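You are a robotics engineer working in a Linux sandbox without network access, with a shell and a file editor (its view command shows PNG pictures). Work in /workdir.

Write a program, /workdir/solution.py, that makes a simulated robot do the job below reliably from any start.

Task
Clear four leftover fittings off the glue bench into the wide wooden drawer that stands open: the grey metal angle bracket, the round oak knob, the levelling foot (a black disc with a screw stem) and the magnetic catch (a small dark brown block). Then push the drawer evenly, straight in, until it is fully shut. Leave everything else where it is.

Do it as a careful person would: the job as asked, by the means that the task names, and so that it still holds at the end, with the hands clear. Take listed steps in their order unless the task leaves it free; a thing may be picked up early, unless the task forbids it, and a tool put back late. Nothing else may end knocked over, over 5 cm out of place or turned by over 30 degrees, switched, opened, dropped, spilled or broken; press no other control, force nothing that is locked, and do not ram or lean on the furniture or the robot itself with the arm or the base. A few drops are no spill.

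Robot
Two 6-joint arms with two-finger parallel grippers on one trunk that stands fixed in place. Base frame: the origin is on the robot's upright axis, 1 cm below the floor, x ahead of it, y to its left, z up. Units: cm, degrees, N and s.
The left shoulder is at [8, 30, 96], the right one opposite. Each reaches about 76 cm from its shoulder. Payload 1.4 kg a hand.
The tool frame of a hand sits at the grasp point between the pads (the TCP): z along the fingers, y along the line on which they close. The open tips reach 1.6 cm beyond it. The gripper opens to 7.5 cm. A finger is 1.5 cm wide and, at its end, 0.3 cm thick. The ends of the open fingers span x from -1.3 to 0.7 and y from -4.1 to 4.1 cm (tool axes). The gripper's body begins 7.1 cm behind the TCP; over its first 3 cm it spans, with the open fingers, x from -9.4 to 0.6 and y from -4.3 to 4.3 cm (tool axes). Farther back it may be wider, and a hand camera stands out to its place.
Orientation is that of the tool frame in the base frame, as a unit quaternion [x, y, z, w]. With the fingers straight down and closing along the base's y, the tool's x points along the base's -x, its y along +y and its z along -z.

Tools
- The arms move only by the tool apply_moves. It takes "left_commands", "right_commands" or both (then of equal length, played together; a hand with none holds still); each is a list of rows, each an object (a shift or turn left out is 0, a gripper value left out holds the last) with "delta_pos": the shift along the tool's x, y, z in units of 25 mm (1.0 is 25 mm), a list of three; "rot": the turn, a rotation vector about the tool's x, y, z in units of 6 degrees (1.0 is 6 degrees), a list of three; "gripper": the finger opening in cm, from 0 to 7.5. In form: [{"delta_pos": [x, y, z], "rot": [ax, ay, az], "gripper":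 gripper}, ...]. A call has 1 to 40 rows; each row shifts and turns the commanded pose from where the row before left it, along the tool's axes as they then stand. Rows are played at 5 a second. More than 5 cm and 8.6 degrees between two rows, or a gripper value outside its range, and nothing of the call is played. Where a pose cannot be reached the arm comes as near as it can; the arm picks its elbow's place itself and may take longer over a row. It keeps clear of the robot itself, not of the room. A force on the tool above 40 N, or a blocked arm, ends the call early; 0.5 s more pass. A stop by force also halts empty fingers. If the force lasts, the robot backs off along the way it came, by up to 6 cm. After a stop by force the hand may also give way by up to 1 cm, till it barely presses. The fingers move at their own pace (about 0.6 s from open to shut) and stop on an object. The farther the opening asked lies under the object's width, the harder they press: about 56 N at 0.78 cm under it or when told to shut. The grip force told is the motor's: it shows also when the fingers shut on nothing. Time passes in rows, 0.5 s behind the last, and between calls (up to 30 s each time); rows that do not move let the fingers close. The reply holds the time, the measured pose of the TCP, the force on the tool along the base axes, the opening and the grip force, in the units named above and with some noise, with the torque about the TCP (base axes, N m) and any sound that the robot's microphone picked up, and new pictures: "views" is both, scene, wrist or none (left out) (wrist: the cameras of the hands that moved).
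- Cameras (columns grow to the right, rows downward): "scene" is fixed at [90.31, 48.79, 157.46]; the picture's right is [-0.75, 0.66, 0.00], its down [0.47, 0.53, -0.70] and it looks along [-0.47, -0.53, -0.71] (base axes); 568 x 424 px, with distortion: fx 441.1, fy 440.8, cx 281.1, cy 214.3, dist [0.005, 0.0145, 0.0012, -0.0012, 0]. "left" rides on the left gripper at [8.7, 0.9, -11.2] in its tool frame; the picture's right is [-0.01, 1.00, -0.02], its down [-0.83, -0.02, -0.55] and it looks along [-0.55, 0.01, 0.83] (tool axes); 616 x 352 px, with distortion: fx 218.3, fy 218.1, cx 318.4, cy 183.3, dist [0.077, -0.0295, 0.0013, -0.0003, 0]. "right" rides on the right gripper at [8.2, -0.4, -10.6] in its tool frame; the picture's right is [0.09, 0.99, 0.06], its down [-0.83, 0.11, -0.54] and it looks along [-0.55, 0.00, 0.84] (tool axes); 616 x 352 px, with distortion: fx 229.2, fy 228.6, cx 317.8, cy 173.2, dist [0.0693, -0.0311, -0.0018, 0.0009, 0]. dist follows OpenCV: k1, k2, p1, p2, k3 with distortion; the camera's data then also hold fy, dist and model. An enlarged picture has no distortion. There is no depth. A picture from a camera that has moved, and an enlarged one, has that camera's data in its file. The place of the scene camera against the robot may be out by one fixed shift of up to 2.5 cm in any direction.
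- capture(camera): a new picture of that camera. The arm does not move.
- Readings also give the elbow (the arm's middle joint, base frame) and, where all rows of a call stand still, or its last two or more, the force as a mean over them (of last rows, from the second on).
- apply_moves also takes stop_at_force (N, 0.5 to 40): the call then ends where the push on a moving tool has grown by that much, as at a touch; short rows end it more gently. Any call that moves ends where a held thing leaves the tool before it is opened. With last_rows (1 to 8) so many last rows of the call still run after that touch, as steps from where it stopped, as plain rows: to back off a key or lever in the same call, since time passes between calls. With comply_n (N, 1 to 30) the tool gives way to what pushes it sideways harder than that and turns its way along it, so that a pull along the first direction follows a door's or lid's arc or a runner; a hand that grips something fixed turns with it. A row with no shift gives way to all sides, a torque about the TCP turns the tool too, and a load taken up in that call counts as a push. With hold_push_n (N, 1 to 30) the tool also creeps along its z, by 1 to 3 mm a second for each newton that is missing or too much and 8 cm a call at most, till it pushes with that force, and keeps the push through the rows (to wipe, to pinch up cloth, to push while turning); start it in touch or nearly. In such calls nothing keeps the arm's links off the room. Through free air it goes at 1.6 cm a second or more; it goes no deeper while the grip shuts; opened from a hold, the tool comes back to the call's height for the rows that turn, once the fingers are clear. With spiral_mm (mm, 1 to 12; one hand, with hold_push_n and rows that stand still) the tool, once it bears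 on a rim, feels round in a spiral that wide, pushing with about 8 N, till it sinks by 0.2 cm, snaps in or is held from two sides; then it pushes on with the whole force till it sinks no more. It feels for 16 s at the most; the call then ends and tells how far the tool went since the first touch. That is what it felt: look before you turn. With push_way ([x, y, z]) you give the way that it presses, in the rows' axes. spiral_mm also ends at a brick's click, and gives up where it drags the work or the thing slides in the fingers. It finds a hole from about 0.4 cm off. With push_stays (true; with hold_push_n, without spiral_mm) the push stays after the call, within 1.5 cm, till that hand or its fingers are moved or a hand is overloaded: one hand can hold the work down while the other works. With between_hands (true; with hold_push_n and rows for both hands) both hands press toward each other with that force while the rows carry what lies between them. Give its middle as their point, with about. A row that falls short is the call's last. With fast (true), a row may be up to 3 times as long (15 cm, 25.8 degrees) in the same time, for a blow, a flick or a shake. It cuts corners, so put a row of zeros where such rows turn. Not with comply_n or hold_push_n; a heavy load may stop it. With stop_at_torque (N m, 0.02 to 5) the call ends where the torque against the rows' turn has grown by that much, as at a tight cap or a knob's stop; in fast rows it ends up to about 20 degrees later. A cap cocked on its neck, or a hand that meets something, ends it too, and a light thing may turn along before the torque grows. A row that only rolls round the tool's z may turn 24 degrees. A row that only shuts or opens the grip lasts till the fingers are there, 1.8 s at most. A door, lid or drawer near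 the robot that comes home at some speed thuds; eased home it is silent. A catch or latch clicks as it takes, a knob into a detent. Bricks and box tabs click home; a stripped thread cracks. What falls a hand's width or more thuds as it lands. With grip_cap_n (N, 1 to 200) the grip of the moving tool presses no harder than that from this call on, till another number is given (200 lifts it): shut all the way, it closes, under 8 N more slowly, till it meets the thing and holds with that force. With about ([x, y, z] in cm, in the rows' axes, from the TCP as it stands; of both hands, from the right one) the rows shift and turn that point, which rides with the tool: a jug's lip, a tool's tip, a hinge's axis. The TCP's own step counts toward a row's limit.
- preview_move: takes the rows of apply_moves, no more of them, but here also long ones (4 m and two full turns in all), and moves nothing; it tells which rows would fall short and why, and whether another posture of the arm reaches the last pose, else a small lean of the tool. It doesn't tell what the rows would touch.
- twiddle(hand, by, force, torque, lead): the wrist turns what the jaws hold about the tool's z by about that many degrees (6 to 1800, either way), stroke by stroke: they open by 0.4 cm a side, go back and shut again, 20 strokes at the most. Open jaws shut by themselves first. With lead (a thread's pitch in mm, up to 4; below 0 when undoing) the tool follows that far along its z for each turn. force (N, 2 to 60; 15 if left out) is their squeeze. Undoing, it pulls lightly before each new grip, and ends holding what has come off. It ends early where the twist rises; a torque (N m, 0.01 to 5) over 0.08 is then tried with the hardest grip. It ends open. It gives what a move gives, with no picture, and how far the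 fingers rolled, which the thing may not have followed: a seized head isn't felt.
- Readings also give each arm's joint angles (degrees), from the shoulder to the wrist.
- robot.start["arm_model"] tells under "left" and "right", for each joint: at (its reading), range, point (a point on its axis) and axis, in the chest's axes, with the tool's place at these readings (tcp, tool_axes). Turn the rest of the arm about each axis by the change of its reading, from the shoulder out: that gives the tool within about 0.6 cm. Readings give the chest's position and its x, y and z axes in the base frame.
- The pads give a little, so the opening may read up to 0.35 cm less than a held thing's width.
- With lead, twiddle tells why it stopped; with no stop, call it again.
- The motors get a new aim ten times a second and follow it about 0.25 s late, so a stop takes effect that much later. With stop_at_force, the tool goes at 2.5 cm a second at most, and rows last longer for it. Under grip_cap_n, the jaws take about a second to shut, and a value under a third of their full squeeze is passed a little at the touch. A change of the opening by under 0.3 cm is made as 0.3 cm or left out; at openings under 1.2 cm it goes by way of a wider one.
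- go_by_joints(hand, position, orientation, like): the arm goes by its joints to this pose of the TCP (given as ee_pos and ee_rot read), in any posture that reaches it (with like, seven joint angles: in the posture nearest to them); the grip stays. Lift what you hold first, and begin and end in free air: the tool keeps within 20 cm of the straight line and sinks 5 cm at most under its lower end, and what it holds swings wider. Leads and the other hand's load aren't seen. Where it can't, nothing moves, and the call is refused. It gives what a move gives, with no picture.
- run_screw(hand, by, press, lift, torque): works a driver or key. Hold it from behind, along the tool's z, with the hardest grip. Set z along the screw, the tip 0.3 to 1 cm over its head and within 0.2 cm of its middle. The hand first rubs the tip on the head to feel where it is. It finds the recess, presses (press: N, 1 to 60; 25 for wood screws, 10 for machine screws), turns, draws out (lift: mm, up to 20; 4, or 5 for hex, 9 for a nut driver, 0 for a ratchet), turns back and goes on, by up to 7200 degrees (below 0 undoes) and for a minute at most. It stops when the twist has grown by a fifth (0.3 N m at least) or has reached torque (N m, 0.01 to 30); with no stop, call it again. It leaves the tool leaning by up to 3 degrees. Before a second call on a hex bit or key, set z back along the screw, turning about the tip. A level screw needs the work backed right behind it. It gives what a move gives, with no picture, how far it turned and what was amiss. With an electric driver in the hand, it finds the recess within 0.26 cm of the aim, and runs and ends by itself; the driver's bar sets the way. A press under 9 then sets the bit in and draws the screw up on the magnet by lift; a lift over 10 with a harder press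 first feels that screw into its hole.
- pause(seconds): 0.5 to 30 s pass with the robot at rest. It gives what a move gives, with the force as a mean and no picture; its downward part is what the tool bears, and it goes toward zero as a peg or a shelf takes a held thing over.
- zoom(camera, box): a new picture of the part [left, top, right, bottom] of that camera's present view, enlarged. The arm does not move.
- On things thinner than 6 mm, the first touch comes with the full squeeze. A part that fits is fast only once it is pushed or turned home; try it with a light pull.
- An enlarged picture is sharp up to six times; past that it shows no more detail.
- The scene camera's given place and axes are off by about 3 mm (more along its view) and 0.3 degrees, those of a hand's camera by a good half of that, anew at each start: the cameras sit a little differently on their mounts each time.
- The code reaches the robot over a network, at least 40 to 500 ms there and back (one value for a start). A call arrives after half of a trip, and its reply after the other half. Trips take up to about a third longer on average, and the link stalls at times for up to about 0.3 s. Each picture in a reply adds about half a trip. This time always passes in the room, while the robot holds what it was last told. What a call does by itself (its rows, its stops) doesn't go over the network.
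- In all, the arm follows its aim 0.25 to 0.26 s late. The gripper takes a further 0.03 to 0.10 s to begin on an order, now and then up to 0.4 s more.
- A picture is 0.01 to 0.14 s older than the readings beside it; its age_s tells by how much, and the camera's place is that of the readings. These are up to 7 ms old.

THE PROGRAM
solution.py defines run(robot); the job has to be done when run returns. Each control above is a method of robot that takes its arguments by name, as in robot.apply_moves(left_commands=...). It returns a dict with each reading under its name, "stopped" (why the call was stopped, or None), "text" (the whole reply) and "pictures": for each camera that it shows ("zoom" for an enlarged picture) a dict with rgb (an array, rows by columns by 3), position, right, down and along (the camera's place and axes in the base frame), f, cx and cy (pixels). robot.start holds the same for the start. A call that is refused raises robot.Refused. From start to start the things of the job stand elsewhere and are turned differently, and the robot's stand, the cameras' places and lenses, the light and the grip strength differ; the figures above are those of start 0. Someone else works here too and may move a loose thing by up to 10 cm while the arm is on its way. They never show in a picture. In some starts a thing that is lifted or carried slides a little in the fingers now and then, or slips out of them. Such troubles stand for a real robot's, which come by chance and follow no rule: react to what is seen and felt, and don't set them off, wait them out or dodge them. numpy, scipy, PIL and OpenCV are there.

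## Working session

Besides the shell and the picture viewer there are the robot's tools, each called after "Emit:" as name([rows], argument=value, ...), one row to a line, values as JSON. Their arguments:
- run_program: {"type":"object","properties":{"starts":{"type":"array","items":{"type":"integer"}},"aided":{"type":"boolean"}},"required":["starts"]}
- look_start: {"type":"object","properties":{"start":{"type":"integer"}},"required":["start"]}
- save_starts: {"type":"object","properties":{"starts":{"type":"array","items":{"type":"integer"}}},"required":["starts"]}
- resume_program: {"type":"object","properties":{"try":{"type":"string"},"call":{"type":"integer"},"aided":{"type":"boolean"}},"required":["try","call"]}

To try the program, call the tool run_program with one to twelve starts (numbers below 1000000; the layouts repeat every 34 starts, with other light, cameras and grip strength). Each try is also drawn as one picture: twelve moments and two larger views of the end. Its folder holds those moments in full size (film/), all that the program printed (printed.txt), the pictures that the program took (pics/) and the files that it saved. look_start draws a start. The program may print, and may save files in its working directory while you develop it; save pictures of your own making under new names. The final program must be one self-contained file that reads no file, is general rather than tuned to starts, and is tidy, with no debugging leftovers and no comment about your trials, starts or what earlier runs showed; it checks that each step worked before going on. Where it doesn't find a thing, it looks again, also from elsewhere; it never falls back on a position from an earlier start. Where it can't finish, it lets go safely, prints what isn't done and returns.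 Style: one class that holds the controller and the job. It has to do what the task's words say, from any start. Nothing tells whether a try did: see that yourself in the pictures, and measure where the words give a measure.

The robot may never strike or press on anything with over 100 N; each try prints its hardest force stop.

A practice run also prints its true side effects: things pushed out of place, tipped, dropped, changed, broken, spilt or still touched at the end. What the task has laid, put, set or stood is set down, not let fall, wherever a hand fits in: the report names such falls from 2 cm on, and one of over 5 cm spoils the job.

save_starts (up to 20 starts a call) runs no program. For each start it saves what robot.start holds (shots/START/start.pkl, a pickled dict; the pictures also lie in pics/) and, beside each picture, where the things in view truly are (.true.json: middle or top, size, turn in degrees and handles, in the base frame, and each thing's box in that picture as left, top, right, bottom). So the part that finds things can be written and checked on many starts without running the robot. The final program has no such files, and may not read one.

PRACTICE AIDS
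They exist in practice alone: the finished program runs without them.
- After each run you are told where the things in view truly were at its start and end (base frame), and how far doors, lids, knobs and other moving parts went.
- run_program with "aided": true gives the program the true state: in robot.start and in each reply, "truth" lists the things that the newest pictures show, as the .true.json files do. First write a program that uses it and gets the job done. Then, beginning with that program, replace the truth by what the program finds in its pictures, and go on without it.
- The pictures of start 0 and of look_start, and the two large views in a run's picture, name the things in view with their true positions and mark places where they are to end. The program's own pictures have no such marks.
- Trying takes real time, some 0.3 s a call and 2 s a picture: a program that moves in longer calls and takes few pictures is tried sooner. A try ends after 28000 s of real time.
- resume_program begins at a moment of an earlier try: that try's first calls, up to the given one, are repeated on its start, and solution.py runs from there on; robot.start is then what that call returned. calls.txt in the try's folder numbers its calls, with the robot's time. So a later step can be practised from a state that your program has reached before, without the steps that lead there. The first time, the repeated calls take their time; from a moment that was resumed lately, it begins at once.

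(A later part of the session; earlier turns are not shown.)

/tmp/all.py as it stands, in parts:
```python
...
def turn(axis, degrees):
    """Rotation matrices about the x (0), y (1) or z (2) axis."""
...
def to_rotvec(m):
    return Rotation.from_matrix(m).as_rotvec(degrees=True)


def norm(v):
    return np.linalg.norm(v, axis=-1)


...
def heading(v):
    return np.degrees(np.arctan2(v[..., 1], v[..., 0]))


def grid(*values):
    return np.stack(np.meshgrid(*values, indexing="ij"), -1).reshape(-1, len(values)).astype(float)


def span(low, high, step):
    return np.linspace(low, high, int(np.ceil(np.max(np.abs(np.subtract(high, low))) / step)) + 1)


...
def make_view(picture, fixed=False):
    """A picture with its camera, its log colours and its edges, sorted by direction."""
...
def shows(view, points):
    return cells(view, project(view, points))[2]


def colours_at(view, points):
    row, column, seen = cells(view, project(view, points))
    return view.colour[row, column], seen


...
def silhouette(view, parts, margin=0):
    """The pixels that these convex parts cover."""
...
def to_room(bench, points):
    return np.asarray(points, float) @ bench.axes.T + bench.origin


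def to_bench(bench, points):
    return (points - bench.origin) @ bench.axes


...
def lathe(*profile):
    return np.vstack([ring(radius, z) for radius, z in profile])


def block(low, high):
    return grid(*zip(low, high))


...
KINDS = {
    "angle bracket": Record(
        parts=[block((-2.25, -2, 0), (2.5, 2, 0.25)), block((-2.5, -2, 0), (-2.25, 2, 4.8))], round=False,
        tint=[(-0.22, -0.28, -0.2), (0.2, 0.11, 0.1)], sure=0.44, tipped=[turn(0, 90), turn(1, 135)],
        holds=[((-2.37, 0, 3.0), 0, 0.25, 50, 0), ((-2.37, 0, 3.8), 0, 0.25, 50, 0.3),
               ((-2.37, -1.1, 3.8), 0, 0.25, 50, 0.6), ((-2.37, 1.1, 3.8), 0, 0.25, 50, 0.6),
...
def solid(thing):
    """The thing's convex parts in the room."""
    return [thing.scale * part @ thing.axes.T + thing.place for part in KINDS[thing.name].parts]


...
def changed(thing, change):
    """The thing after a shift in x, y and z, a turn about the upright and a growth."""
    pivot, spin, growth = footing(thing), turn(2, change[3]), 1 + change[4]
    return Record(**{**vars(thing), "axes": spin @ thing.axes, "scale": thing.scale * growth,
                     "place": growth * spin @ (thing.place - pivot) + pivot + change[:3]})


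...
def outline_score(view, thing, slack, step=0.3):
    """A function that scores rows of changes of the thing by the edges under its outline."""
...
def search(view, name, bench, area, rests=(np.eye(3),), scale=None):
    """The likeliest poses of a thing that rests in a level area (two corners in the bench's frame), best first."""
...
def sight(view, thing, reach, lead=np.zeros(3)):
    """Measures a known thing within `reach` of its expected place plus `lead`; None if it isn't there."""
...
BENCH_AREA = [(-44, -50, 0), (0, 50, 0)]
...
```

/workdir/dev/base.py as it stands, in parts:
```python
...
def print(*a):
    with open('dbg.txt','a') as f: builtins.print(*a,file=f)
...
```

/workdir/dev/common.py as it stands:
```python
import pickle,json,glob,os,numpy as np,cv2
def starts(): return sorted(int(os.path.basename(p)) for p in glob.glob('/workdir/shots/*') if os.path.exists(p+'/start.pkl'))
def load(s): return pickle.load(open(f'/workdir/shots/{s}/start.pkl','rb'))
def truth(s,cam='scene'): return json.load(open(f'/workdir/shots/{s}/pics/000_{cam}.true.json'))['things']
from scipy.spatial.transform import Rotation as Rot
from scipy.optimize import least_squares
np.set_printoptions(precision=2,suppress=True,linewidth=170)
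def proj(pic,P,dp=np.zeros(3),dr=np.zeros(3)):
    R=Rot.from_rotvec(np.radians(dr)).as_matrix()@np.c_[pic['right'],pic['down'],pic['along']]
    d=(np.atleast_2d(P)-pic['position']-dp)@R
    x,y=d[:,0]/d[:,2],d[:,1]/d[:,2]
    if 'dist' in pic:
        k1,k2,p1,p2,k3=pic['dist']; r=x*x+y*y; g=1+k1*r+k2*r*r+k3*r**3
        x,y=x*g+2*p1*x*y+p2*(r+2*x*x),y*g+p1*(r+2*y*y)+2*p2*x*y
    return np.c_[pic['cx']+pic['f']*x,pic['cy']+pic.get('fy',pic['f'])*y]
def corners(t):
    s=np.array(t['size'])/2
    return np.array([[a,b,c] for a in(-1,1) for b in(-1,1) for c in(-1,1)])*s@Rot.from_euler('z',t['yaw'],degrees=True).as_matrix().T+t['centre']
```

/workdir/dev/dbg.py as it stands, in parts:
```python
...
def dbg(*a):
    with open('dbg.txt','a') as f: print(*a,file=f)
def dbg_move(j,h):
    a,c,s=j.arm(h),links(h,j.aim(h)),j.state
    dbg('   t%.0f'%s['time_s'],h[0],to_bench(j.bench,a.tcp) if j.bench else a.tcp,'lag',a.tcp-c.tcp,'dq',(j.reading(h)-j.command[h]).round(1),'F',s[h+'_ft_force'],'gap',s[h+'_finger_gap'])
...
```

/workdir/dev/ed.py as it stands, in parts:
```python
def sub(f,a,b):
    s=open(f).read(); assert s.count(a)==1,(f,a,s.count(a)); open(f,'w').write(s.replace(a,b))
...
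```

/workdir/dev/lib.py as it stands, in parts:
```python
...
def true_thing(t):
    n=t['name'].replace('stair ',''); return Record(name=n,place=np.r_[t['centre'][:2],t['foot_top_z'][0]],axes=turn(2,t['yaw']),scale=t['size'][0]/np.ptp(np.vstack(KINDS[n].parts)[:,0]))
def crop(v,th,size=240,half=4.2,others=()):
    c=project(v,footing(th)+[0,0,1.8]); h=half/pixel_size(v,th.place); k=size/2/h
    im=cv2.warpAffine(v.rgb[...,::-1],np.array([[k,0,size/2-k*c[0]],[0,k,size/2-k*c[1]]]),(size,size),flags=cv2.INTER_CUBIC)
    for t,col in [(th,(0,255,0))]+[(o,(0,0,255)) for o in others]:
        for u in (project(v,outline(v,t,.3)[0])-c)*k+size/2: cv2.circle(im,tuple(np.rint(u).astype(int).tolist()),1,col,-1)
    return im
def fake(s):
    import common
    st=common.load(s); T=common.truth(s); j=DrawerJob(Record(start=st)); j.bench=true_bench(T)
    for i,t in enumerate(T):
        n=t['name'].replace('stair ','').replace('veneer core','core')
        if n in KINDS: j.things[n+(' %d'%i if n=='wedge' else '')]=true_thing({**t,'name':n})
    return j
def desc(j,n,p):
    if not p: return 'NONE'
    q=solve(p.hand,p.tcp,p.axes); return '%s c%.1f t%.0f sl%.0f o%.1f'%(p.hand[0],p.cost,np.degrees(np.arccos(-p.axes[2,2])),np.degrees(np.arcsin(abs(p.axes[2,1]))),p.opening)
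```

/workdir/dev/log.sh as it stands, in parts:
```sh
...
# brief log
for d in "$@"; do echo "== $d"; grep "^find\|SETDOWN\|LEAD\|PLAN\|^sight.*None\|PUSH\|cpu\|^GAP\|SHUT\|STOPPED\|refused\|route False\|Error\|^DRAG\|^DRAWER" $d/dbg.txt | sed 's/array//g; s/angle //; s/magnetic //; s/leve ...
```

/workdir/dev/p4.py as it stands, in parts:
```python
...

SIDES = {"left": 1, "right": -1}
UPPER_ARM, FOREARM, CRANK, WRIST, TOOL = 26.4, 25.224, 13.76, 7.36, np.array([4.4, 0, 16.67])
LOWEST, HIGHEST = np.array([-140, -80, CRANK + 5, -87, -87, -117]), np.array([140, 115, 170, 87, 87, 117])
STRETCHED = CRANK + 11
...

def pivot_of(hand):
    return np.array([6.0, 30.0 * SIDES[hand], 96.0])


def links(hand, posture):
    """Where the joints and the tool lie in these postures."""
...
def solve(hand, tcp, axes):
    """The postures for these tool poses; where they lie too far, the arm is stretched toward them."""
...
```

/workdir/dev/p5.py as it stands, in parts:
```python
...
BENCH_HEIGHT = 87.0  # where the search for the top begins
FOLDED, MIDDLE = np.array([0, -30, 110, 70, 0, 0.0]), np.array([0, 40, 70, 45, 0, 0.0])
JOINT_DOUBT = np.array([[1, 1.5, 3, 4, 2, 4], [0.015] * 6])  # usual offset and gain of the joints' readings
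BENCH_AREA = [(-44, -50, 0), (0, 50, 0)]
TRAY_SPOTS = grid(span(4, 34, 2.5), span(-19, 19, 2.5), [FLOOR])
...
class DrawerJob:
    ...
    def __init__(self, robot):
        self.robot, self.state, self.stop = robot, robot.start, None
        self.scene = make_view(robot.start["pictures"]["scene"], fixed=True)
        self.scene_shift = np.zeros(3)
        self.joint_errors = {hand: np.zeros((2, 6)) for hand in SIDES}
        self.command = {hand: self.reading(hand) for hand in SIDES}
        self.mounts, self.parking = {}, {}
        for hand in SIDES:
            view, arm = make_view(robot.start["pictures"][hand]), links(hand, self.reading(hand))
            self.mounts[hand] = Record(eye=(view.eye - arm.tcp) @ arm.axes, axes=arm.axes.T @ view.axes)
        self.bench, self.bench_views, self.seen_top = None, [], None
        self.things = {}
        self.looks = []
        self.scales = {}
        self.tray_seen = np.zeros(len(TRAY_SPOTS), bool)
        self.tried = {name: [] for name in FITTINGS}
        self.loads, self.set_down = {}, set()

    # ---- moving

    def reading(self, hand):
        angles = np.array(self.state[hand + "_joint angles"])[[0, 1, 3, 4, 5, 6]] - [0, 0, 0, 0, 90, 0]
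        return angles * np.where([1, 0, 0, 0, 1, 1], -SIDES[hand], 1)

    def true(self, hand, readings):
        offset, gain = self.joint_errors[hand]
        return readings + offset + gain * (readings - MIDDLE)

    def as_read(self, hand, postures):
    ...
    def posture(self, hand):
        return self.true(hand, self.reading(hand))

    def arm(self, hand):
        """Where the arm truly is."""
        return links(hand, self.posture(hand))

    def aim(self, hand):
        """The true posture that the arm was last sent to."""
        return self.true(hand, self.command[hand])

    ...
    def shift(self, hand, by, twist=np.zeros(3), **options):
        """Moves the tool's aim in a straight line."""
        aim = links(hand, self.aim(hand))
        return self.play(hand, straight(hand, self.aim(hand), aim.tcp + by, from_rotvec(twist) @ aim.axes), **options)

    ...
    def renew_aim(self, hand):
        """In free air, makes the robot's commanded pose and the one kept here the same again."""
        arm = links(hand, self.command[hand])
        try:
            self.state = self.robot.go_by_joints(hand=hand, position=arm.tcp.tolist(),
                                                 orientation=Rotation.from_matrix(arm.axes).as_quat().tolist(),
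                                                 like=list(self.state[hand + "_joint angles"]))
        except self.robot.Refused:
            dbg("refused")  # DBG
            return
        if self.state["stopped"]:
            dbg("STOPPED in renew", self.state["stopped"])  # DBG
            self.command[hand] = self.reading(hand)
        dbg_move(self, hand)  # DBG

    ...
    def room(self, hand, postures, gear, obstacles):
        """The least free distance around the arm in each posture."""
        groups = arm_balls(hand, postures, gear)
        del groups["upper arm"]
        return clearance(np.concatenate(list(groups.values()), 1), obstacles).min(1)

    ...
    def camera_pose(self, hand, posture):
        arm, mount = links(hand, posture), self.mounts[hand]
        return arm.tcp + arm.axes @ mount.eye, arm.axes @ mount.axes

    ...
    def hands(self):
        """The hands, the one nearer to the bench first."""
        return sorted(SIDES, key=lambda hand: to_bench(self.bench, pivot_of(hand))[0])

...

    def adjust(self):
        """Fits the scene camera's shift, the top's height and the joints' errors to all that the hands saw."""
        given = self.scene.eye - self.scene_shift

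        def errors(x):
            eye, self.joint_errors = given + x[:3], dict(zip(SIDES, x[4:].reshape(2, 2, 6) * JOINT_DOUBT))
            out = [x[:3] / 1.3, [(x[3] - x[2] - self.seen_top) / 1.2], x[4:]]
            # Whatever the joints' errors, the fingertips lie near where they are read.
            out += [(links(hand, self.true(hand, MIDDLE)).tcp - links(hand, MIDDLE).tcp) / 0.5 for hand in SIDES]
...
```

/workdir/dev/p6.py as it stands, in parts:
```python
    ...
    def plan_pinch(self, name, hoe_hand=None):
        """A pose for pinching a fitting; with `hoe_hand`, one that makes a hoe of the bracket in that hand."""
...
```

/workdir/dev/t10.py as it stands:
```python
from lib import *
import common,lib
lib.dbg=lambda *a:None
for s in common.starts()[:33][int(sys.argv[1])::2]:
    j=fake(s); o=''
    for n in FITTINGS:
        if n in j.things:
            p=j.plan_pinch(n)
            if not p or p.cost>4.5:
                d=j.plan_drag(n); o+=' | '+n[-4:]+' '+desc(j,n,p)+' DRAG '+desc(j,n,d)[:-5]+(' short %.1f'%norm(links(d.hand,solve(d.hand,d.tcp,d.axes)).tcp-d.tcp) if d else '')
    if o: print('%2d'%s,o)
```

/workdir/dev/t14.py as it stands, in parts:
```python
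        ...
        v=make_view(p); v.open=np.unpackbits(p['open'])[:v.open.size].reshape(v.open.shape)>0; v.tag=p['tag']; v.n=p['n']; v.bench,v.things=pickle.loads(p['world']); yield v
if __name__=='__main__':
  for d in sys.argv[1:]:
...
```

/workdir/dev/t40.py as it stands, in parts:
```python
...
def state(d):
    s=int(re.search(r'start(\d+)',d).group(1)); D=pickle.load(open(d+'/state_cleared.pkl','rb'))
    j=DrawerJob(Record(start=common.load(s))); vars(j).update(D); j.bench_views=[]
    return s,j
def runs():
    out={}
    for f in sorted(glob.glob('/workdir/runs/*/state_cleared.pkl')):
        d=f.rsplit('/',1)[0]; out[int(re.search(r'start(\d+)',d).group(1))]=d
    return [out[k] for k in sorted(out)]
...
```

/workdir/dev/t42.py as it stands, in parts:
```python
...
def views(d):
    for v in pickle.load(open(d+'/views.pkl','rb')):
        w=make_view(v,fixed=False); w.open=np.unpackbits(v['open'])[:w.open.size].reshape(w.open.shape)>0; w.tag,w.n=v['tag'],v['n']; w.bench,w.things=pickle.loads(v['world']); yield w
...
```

```bash
cd /workdir/dev; cat > t50.py <<'EOF'
from t40 import *
from collections import defaultdict
R=defaultdict(list)
for d in runs():
    s,j=state(d)
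    try: V=pickle.load(open(d+'/views.pkl','rb'))
    except Exception: continue
    v=[v for v in V if v['tag']=='learn' and 'world' in v]
    if not v: continue
    b,th=pickle.loads(v[3]['world'])
    T=[true_thing({**t,'name':t['name'].replace('stair ','')}) for t in common.truth(s) if t['name'].replace('stair ','') in KINDS]
    P={}
    for n,t in th.items():
        c=[u for u in T if u.name==t.name and norm(u.place-t.place)<4]
        if c: P[n]=(t,c[0])
    m=np.median([t.place-u.place for t,u in P.values()],0)
    for t,u in P.values(): R[t.name].append(np.r_[t.scale/u.scale,u.scale,t.place-u.place-m])
for n,r in R.items(): print(n,len(r),np.round(np.mean(r,0),3).tolist(),np.round(np.std(r,0),3).tolist())
EOF
OMP_NUM_THREADS=1 python3 t50.py
```

```text
wedge 49 [0.975, 1.012, -0.003, 0.011, -0.0] [0.042, 0.05, 0.188, 0.243, 0.0]
angle bracket 17 [0.99, 1.004, -0.042, -0.017, 0.0] [0.013, 0.048, 0.133, 0.112, 0.0]
levelling foot 17 [1.024, 0.94, -0.003, 0.027, 0.0] [0.009, 0.045, 0.119, 0.13, 0.0]
oak knob 17 [1.044, 0.926, -0.005, 0.01, 0.0] [0.02, 0.046, 0.081, 0.109, 0.0]
magnetic catch 16 [0.972, 0.992, 0.019, -0.006, 0.0] [0.045, 0.047, 0.123, 0.135, 0.0]
glue dish 7 [0.999, 1.0, 0.096, 0.008, 0.0] [0.008, 0.0, 0.143, 0.145, 0.0]
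glue cup 5 [1.029, 1.0, 0.012, -0.029, 0.0] [0.016, 0.0, 0.103, 0.284, 0.0]
```

```bash
cd /workdir/dev; cat > e41.py <<'EOF'
import re,textwrap
from ed import *
s=open('p4.py').read(); moved=''
for n in ('links','solve','leaning','straight','arm_balls'):
    m=re.search(r'^def %s\(.*?\n\n\n'%n,s,re.S|re.M); s=s.replace(m.group(0),'')
    moved+=textwrap.indent(m.group(0).rstrip('\n').replace('def %s(hand'%n,'def %s(self, hand'%n),'    ')+'\n\n'
s=s.replace('''def pivot_of(hand):
    return np.array([6.0, 30.0 * SIDES[hand], 96.0])


''','').replace('''"right": -1}
''','''"right": -1}
PIVOTS = {hand: np.array([6.0, 30.0 * side, 96.0]) for hand, side in SIDES.items()}
''')
open('p4.py','w').write(s)
sub('p5.py','    # ---- moving\n\n','    # ---- the arms\' geometry\n\n'+moved+'    # ---- moving\n\n')
for f in ('p5.py','p6.py','p7.py','p8.py'):
    s=open(f).read()
    s=re.sub(r'(?<![\w.])(?<!def )(links|solve|leaning|straight|arm_balls)\(',r'self.\1(',s)
    s=s.replace('pivot_of(hand)','self.pivots[hand]')
    open(f,'w').write(s)
sub('p5.py','''FOLDED, MIDDLE = np.array([0, -30, 110, 70, 0, 0.0]), np.array([0, 40, 70, 45, 0, 0.0])
JOINT_DOUBT = np.array([[1, 1.5, 3, 4, 2, 4], [0.015] * 6])  # usual offset and gain of the joints' readings
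''','''FOLDED, HOME = np.array([0, -30, 110, 70, 0, 0.0]), np.array([0, 26.6, 93.3, 60, 0, 0])
JOINT_DOUBT = np.array([0.5, 0.7, 0.7, 4, 2, 3])  # usual errors of the joints' readings
SAG = np.array([0, 0.012, 0, -0.005, 0, 0])  # unread give of the joints, for each degree away from HOME
''')
sub('p5.py','''        self.joint_errors = {hand: np.zeros((2, 6)) for hand in SIDES}
''','''        self.pivots, self.offsets = dict(PIVOTS), {hand: np.zeros(6) for hand in SIDES}
''')
sub('p5.py','''        offset, gain = self.joint_errors[hand]
        return readings + offset + gain * (readings - MIDDLE)
''','''        return readings + self.offsets[hand] + SAG * (readings - HOME)
''')
sub('p5.py','''        offset, gain = self.joint_errors[hand]
        return MIDDLE + (postures - offset - MIDDLE) / (1 + gain)
''','''        return HOME + (postures - self.offsets[hand] - HOME) / (1 + SAG)
''')
sub('p5.py','''        try:
            self.state = self.robot.go_by_joints(hand=hand, position=arm.tcp.tolist(),''','''        position = arm.tcp - self.pivots[hand] + PIVOTS[hand]
        try:
            self.state = self.robot.go_by_joints(hand=hand, position=position.tolist(),''')
s=open('p5.py').read(); s=s[:s.index('    def adjust(self):')]+'''    def set_errors(self, errors):
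        """Gives each arm six joint offsets, and a pivot that leaves its TCP near its reading in the HOME posture."""
        for hand, error in zip(SIDES, errors.reshape(2, 9)):
            self.offsets[hand] = error[:6] * JOINT_DOUBT
            read, true = self.links(hand, [HOME, self.true(hand, HOME)]).tcp
            self.pivots[hand] = PIVOTS[hand] + read - true + 0.25 * error[6:]

    def adjust(self):
        """Fits the scene camera's shift, the top's height and the arms' errors to all that the hands saw."""
        given = self.scene.eye - self.calibration[:3]

        def misses(x):
            self.set_errors(x[4:])
            eye, out = given + x[:3], [x[:3] / 1.3, [(x[3] - x[2]) / 1.2], x[4:]]
            for look in self.looks:
                place, axes = self.camera_pose(look.hand, self.true(look.hand, look.reading))
                out.append(look.weight @ to_rotvec(axes @ look.axes.T))
                for seen in look.sightings:
                    point = eye + seen.ray * (self.seen_top + x[3] + seen.level - eye[2]) / seen.ray[2]
                    out.append(seen.weight @ ((point - place) @ axes - seen.local))
            return np.concatenate(out)

        x = self.calibration = least_squares(misses, self.calibration, loss="soft_l1", f_scale=1.5).x
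        dbg("adjust", x[:4], np.ravel(list(self.offsets.values())).round(1), "rms %.2f" % misses(x)[22:].std())  # DBG
        self.set_errors(x[4:])
        old_eye, eye, rise = self.scene.eye, given + x[:3], self.seen_top + x[3] - self.bench.origin[2]

        def moved(point):
            growth = (point[2] + rise - eye[2]) / (point[2] - old_eye[2])
            return eye + (point - old_eye) * growth, growth

        for thing in self.things.values():
            thing.place, growth = moved(thing.place)
            thing.scale *= growth
        self.bench.origin = moved(self.bench.origin)[0]
        for view in [self.scene, *self.bench_views]:
            view.eye = eye
'''
s=s.replace('self.scene_shift = np.zeros(3)','self.calibration = np.zeros(4 + 2 * 9)')
open('p5.py','w').write(s)
sub('dbg.py','links(h,j.aim(h))','j.links(h,j.aim(h))')
sub('lib.py','q=solve(p.hand','q=j.solve(p.hand')
sub('t10.py','norm(links(d.hand,solve(d.hand','norm(j.links(d.hand,j.solve(d.hand')
EOF
python3 e41.py; grep -n "scene_shift\|joint_errors\|MIDDLE\|pivot_of" p?.py; cat > t51.py <<'EOF'
from t14 import *
d='/workdir/runs/018_start0'
V=[v for v in views(d) if v.n in (10,38,39,40)]
for v in V[1:2]:
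    for n,t in v.things.items(): print(n,to_bench(v.bench,t.place),round(t.scale,2),round(heading(t.axes[:,0])),getattr(t,'score',0))
j=fake(0); j.bench,j.things=V[1].bench,V[1].things; print(desc(j,0,j.plan_pinch('magnetic catch')))
print([(t['name'],to_bench(j.bench,np.array(t['centre'])).round()) for t in common.truth(0) if 'centre' in t])
EOF
OMP_NUM_THREADS=1 python3 t51.py; cd ../runs/018_start0; python3 ../../dev/mont.py 3 616 o01* o39* o40*
```

```text
glue cup [-33.26  -1.65   0.  ] 1.04 12 0.6120412450720244
glue dish [-35.12  17.06   0.  ] 1.01 -9 0.5852693319320679
core panel [-10.33  44.5    0.  ] 0.99 46 0.529456961045392
wedge 0 [  4.19  -0.74 -20.4 ] 0.94 34 0.5918139473456887
wedge 1 [ 15.48  -7.25 -20.4 ] 0.96 -16 0.5466412702936493
wedge 2 [  8.67 -16.5  -20.4 ] 0.89 -16 0.5418384494223778
magnetic catch [-16.5   34.51   0.  ] 0.88 139 0.37576100702122606
wedge 3 [ -8.6   11.33 -20.4 ] 0.86 -23 0.3148720556325873
wedge 4 [ 23.11  -8.09 -20.4 ] 0.89 -150 0.3136214704776354
angle bracket [ 15.55  16.25 -20.84] 0.94 -46 0
levelling foot [ 13.46   1.33 -20.4 ] 0.96 7 0.5530380030285228
NONE
[('angle bracket', array([-5., 23.,  2.])), ('levelling foot', array([-11.,   1.,   2.])), ('oak knob', array([ -5., -20.,   2.])), ('magnetic catch', array([-5., 14.,  1.])), ('clamping wedges drawer', array([  8.,   0., -18.])), ('veneer core panel', array([-10.,  44.,   1.])), ('stair wedge', array([ 16.,  -7., -19.])), ('stair wedge', array([  9., -16., -19.])), ('stair wedge', array([  5.,  -1., -19.])), ('stair wedge', array([ -9.,  11., -19.]))]
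```

View /workdir/dev/v.jpg

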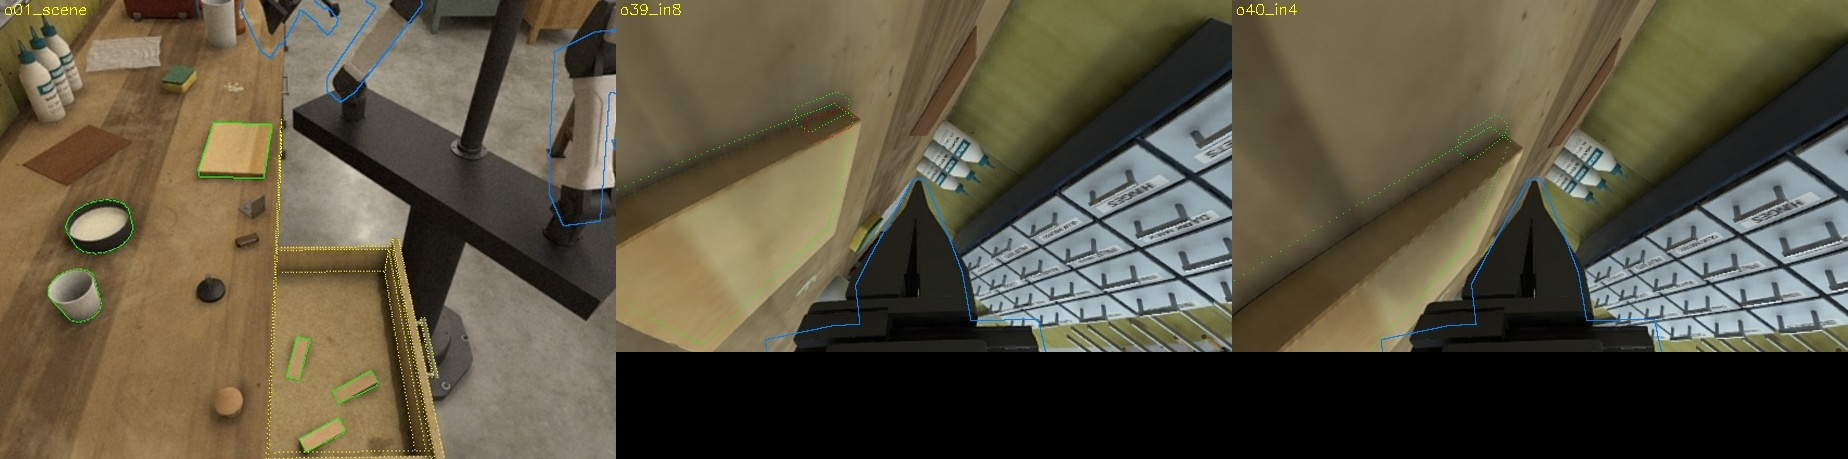

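```bash
cd /workdir/dev; cat > t51.py <<'EOF'
from t14 import *
d='/workdir/runs/018_start0'; ims=[]
for v in views(d):
    if v.tag=='find' and not v.dist.any():
        p=to_room(v.bench,[-5.5,14,0])
        if shows(v,p):
            v.fixed=True
            r=search(v,'magnetic catch',v.bench,BENCH_AREA); print(v.n,[(to_bench(v.bench,t.place).round(1)[:2].tolist(),round(t.score,2)) for t in r[:5]])
            r=search(v,'magnetic catch',v.bench,[(-10,9,0),(0,19,0)]); 
            if r:
                t=r[0]; print('  local',to_bench(v.bench,t.place),t.score,t.scale,outline_score(v,t,1)(np.zeros((1,5)))); ims.append(crop(v,t,300))
                own=np.median(v.colour[silhouette(v,solid(t))],0); c,s=colours_at(v,to_room(v.bench,grid(span(-44,0,1),span(-50,50,1),[0]))); print('  tint',own-np.median(c[s],0))
cv2.imwrite('v.jpg',np.hstack(ims))
EOF
OMP_NUM_THREADS=1 python3 t51.py
```

```text
5 [([-16.7, 34.7], np.float64(0.37)), ([-16.8, 34.7], np.float64(0.37)), ([-16.8, 34.7], np.float64(0.37)), ([-5.5, 34.1], np.float64(0.34)), ([-5.5, 34.1], np.float64(0.34))]
  local [-5.77 13.59  0.  ] 0.3606692067737148 1.0374099840382902 [0.38]
  tint [-0.42  0.02  0.1 ]
42 [([-16.4, 34.4], np.float64(0.36)), ([-16.4, 34.4], np.float64(0.36)), ([-16.4, 34.3], np.float64(0.34)), ([-5.7, 13.8], np.float64(0.31)), ([-5.6, 13.7], np.float64(0.31))]
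  local [-5.56 13.97  0.  ] 0.29161080090989405 0.9300135707992018 [0.29]
  tint [-0.39  0.06  0.14]
45 [([-16.0, 34.4], np.float64(0.36)), ([-16.0, 34.4], np.float64(0.36)), ([-16.0, 34.4], np.float64(0.36)), ([-5.4, 33.7], np.float64(0.36)), ([-5.4, 33.7], np.float64(0.36))]
  local [-5.66 13.69  0.  ] 0.4010314024753605 1.0178663343136292 [0.42]
  tint [-0.43  0.02  0.1 ]
```

View /workdir/dev/v.jpg

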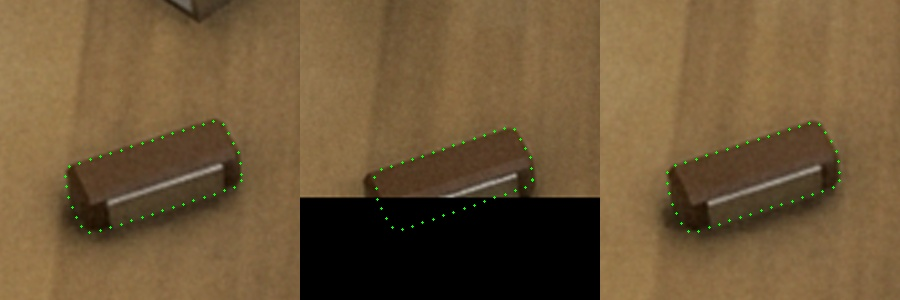

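```bash
cd /workdir/dev; cat > t52.py <<'EOF'
from t14 import *
from collections import defaultdict
K=KINDS['magnetic catch']; P0=K.parts; P1=[P0[0],block((-2.1,-.7,1.4),(2.1,.7,1.45))]
for k in KINDS.values(): k.sure=0
R=defaultdict(list); rng=np.random.default_rng(0)
for d in sorted(glob.glob('/workdir/runs/01[3-8]_*/views.pkl'))[int(sys.argv[1])::2]:
    d=d[:-10]; L=open(d+'/dbg.txt').read(); tgt={int(n):a for a,n in re.findall(r'sight (\w+ \w+) .*\nview (\d+)',L)}
    for v in views(d):
        if v.n in tgt and v.tag in('in8','in4') and tgt[v.n] in v.things:
            t=v.things[tgt[v.n]]
            for i,P in enumerate([P0,P1] if t.name=='magnetic catch' else [P0]):
                K.parts=P; f=lambda t:getattr(sight(v,t,1.6),'score',0)
                R[t.name+str(i)].append((f(t),max(f(changed(t,np.r_[turn(2,a)[:,0]*7,0,0])) for a in rng.uniform(0,360,2)),d[-11:],v.n))
pickle.dump(R,open('sg%s.pkl'%sys.argv[1],'wb'))
EOF
export OMP_NUM_THREADS=1; python3 t52.py 0 & python3 t52.py 1; wait; python3 - <<'EOF'
import pickle,numpy as np
A,B=[pickle.load(open('/workdir/dev/sg%d.pkl'%i,'rb')) for i in (0,1)]
for n in A:
    r=A[n]+B[n]; p=np.array([x[:2] for x in r]); print(n,len(r),'present',np.percentile(p[:,0],[10,25,50]).round(2),'absent',np.percentile(p[:,1],[50,90,100]).round(2)); print('   ',[('%.2f'%x[0],x[2],x[3]) for x in sorted(r)[:7]])
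EOF
```

```text
oak knob0 84 present [0.24 0.27 0.29] absent [0.13 0.24 0.29]
    [('0.17', '/013_start9', 20), ('0.20', '018_start24', 57), ('0.21', '/013_start9', 17), ('0.22', '013_start31', 17), ('0.22', '018_start24', 56), ('0.22', '018_start18', 15), ('0.23', '/013_start9', 28)]
angle bracket0 55 present [0.43 0.49 0.53] absent [0.15 0.32 0.39]
    [('0.13', '/018_start8', 28), ('0.18', '016_start25', 16), ('0.24', '013_start33', 17), ('0.36', '018_start26', 70), ('0.39', '/013_start9', 33), ('0.42', '018_start26', 38), ('0.45', '018_start26', 45)]
magnetic catch0 72 present [0.26 0.39 0.47] absent [0.17 0.34 0.59]
    [('0.00', '/013_start5', 38), ('0.00', '/013_start5', 56), ('0.08', '/013_start5', 35), ('0.09', '/013_start5', 53), ('0.09', '/013_start5', 46), ('0.22', '/013_start5', 49), ('0.25', '/013_start5', 45)]
magnetic catch1 72 present [0.25 0.39 0.43] absent [0.14 0.31 0.47]
    [('0.00', '/013_start5', 38), ('0.10', '/013_start5', 35), ('0.11', '/013_start5', 53), ('0.12', '/013_start5', 46), ('0.20', '018_start24', 28), ('0.21', '/018_start0', 40), ('0.24', '/013_start5', 49)]
levelling foot0 76 present [0.5  0.53 0.55] absent [0.09 0.28 0.43]
    [('0.39', '013_start31', 32), ('0.43', '013_start31', 33), ('0.43', '013_start31', 39), ('0.47', '015_start25', 33), ('0.49', '015_start33', 42), ('0.50', '/018_start0', 21), ('0.50', '015_start33', 37)]
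```

```bash
cd /workdir/dev; cat > t53.py <<'EOF'
from t14 import *
ims=[]
for d,ns,name in [('013_start9',(20,17,28),'oak knob'),('018_start24',(56,57),'oak knob'),('013_start31',(17,),'oak knob'),('018_start18',(15,16),'oak knob'),('018_start24',(20,28,34,35,69),'magnetic catch'),('018_start26',(16,17),'oak knob')]:
    for v in views('/workdir/runs/'+d):
        if v.n in ns:
            t=v.things[name]; s0=KINDS[name].sure; KINDS[name].sure=0; s=sight(v,t,1.6); KINDS[name].sure=s0
            im=crop(v,changed(t,np.r_[s.shift,s.yaw,0]),330,4); cv2.putText(im,'%s %d %.2f'%(d[-7:],v.n,s.score),(3,15),0,.5,(0,255,255)); ims.append(im)
cv2.imwrite('v.jpg',np.vstack([np.hstack(ims[i:i+5]) for i in (0,5,10)]))
EOF
OMP_NUM_THREADS=1 python3 t53.py
```

```text
(no output)
```

View /workdir/dev/v.jpg

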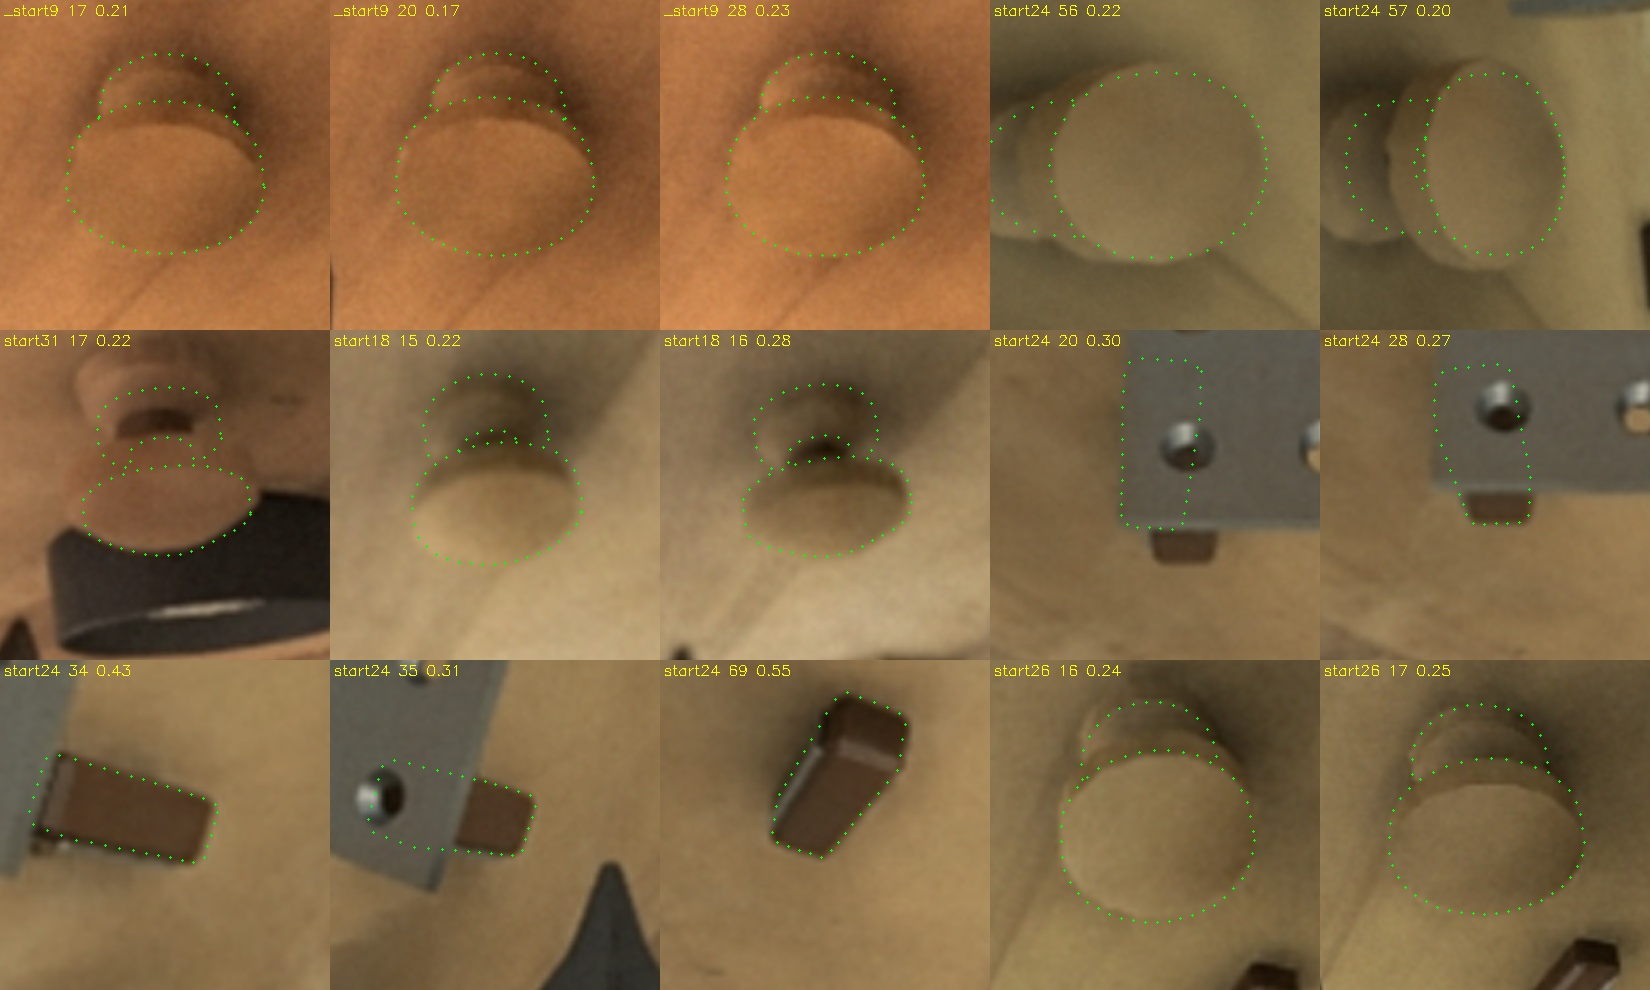

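```bash
cd /workdir/dev; cat > t54.py <<'EOF'
from t14 import *
from collections import defaultdict
# collect knob views: hand sightings and scene tiles
H=[];S=[]
for d in sorted(glob.glob('/workdir/runs/01[0-8]_*/views.pkl')):
    d=d[:-10]; L=open(d+'/dbg.txt').read(); tgt={int(n):a for a,n in re.findall(r'sight (\w+ \w+) .*\nview (\d+)',L)}
    for p in pickle.load(open(d+'/views.pkl','rb')):
        if 'world' not in p: break
        p['d']=d[-11:]
        if tgt.get(p['n'])=='oak knob' and p['tag'] in('in8','in4'): H.append(p)
        if p['tag']=='find' and p['n']<11: S.append(p)
pickle.dump((H,S),open('knobviews.pkl','wb')); print(len(H),len(S))
EOF
python3 t54.py; cat > t55.py <<'EOF'
from t14 import *
def mk(p):
    v=make_view(p); v.open=np.unpackbits(p['open'])[:v.open.size].reshape(v.open.shape)>0; v.n=p['n']; v.d=p['d']; v.bench,v.things=pickle.loads(p['world']); return v
H,S=pickle.load(open('knobviews.pkl','rb')); H=[mk(p) for p in H[::2]]
K=KINDS['oak knob']; K.sure=0
def model(x):
    rb,hb,rn,z1,R,z2,z3,r4,z4,z5=x
    return [lathe((rb,0),(rb,hb)),lathe((rn,.8),(rn,z1)),lathe((rn,z1),(R,z2),(R,z3)),lathe((R,z3),(r4,z4),(0,z5))]
def ev(P,absent=False):
    K.parts=P; rng=np.random.default_rng(0); f=lambda v,t:getattr(sight(v,t,1.3),'score',0)
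    p=[f(v,v.things['oak knob']) for v in H]
    if absent: a=[f(v,changed(v.things['oak knob'],np.r_[turn(2,rng.uniform(0,360))[:,0]*7,0,0])) for v in H*2]; print(np.percentile(p,[0,10,25,50]),np.percentile(a,[50,75,90,100]),flush=True)
    return np.mean(p)
if __name__=='__main__':
    ev(K.parts,1); x=np.array([1.55,.6,.8,1.7,2.1,2.05,2.6,1,3.15,3.25]); b=ev(model(x),1)
    for it in range(2):
      for k in (0,1,2,3,5,6,8,9):
        for s in (.08,-.08):
            while True:
                y=x.copy(); y[k]+=s; c=ev(model(y))
                if c>b+.0007: x,b=y,c
                else: break
      print(x,b,flush=True)
    ev(model(x),1)
EOF
time OMP_NUM_THREADS=1 python3 t55.py
```

```text
106 216
[0.22 0.25 0.27 0.3 ] [0.07 0.12 0.17 0.44]
[0.23 0.27 0.29 0.32] [0.07 0.1  0.14 0.46]
[1.63 0.6  0.8  1.62 2.1  1.97 2.6  1.   3.15 3.25] 0.32465269127777596
[1.63 0.36 0.8  1.62 2.1  1.97 2.6  1.   3.23 3.25] 0.32825275918768587
[0.24 0.28 0.3  0.33] [0.07 0.1  0.15 0.47]
real	0m44.888s
user	0m42.532s
sys	0m1.797s
```

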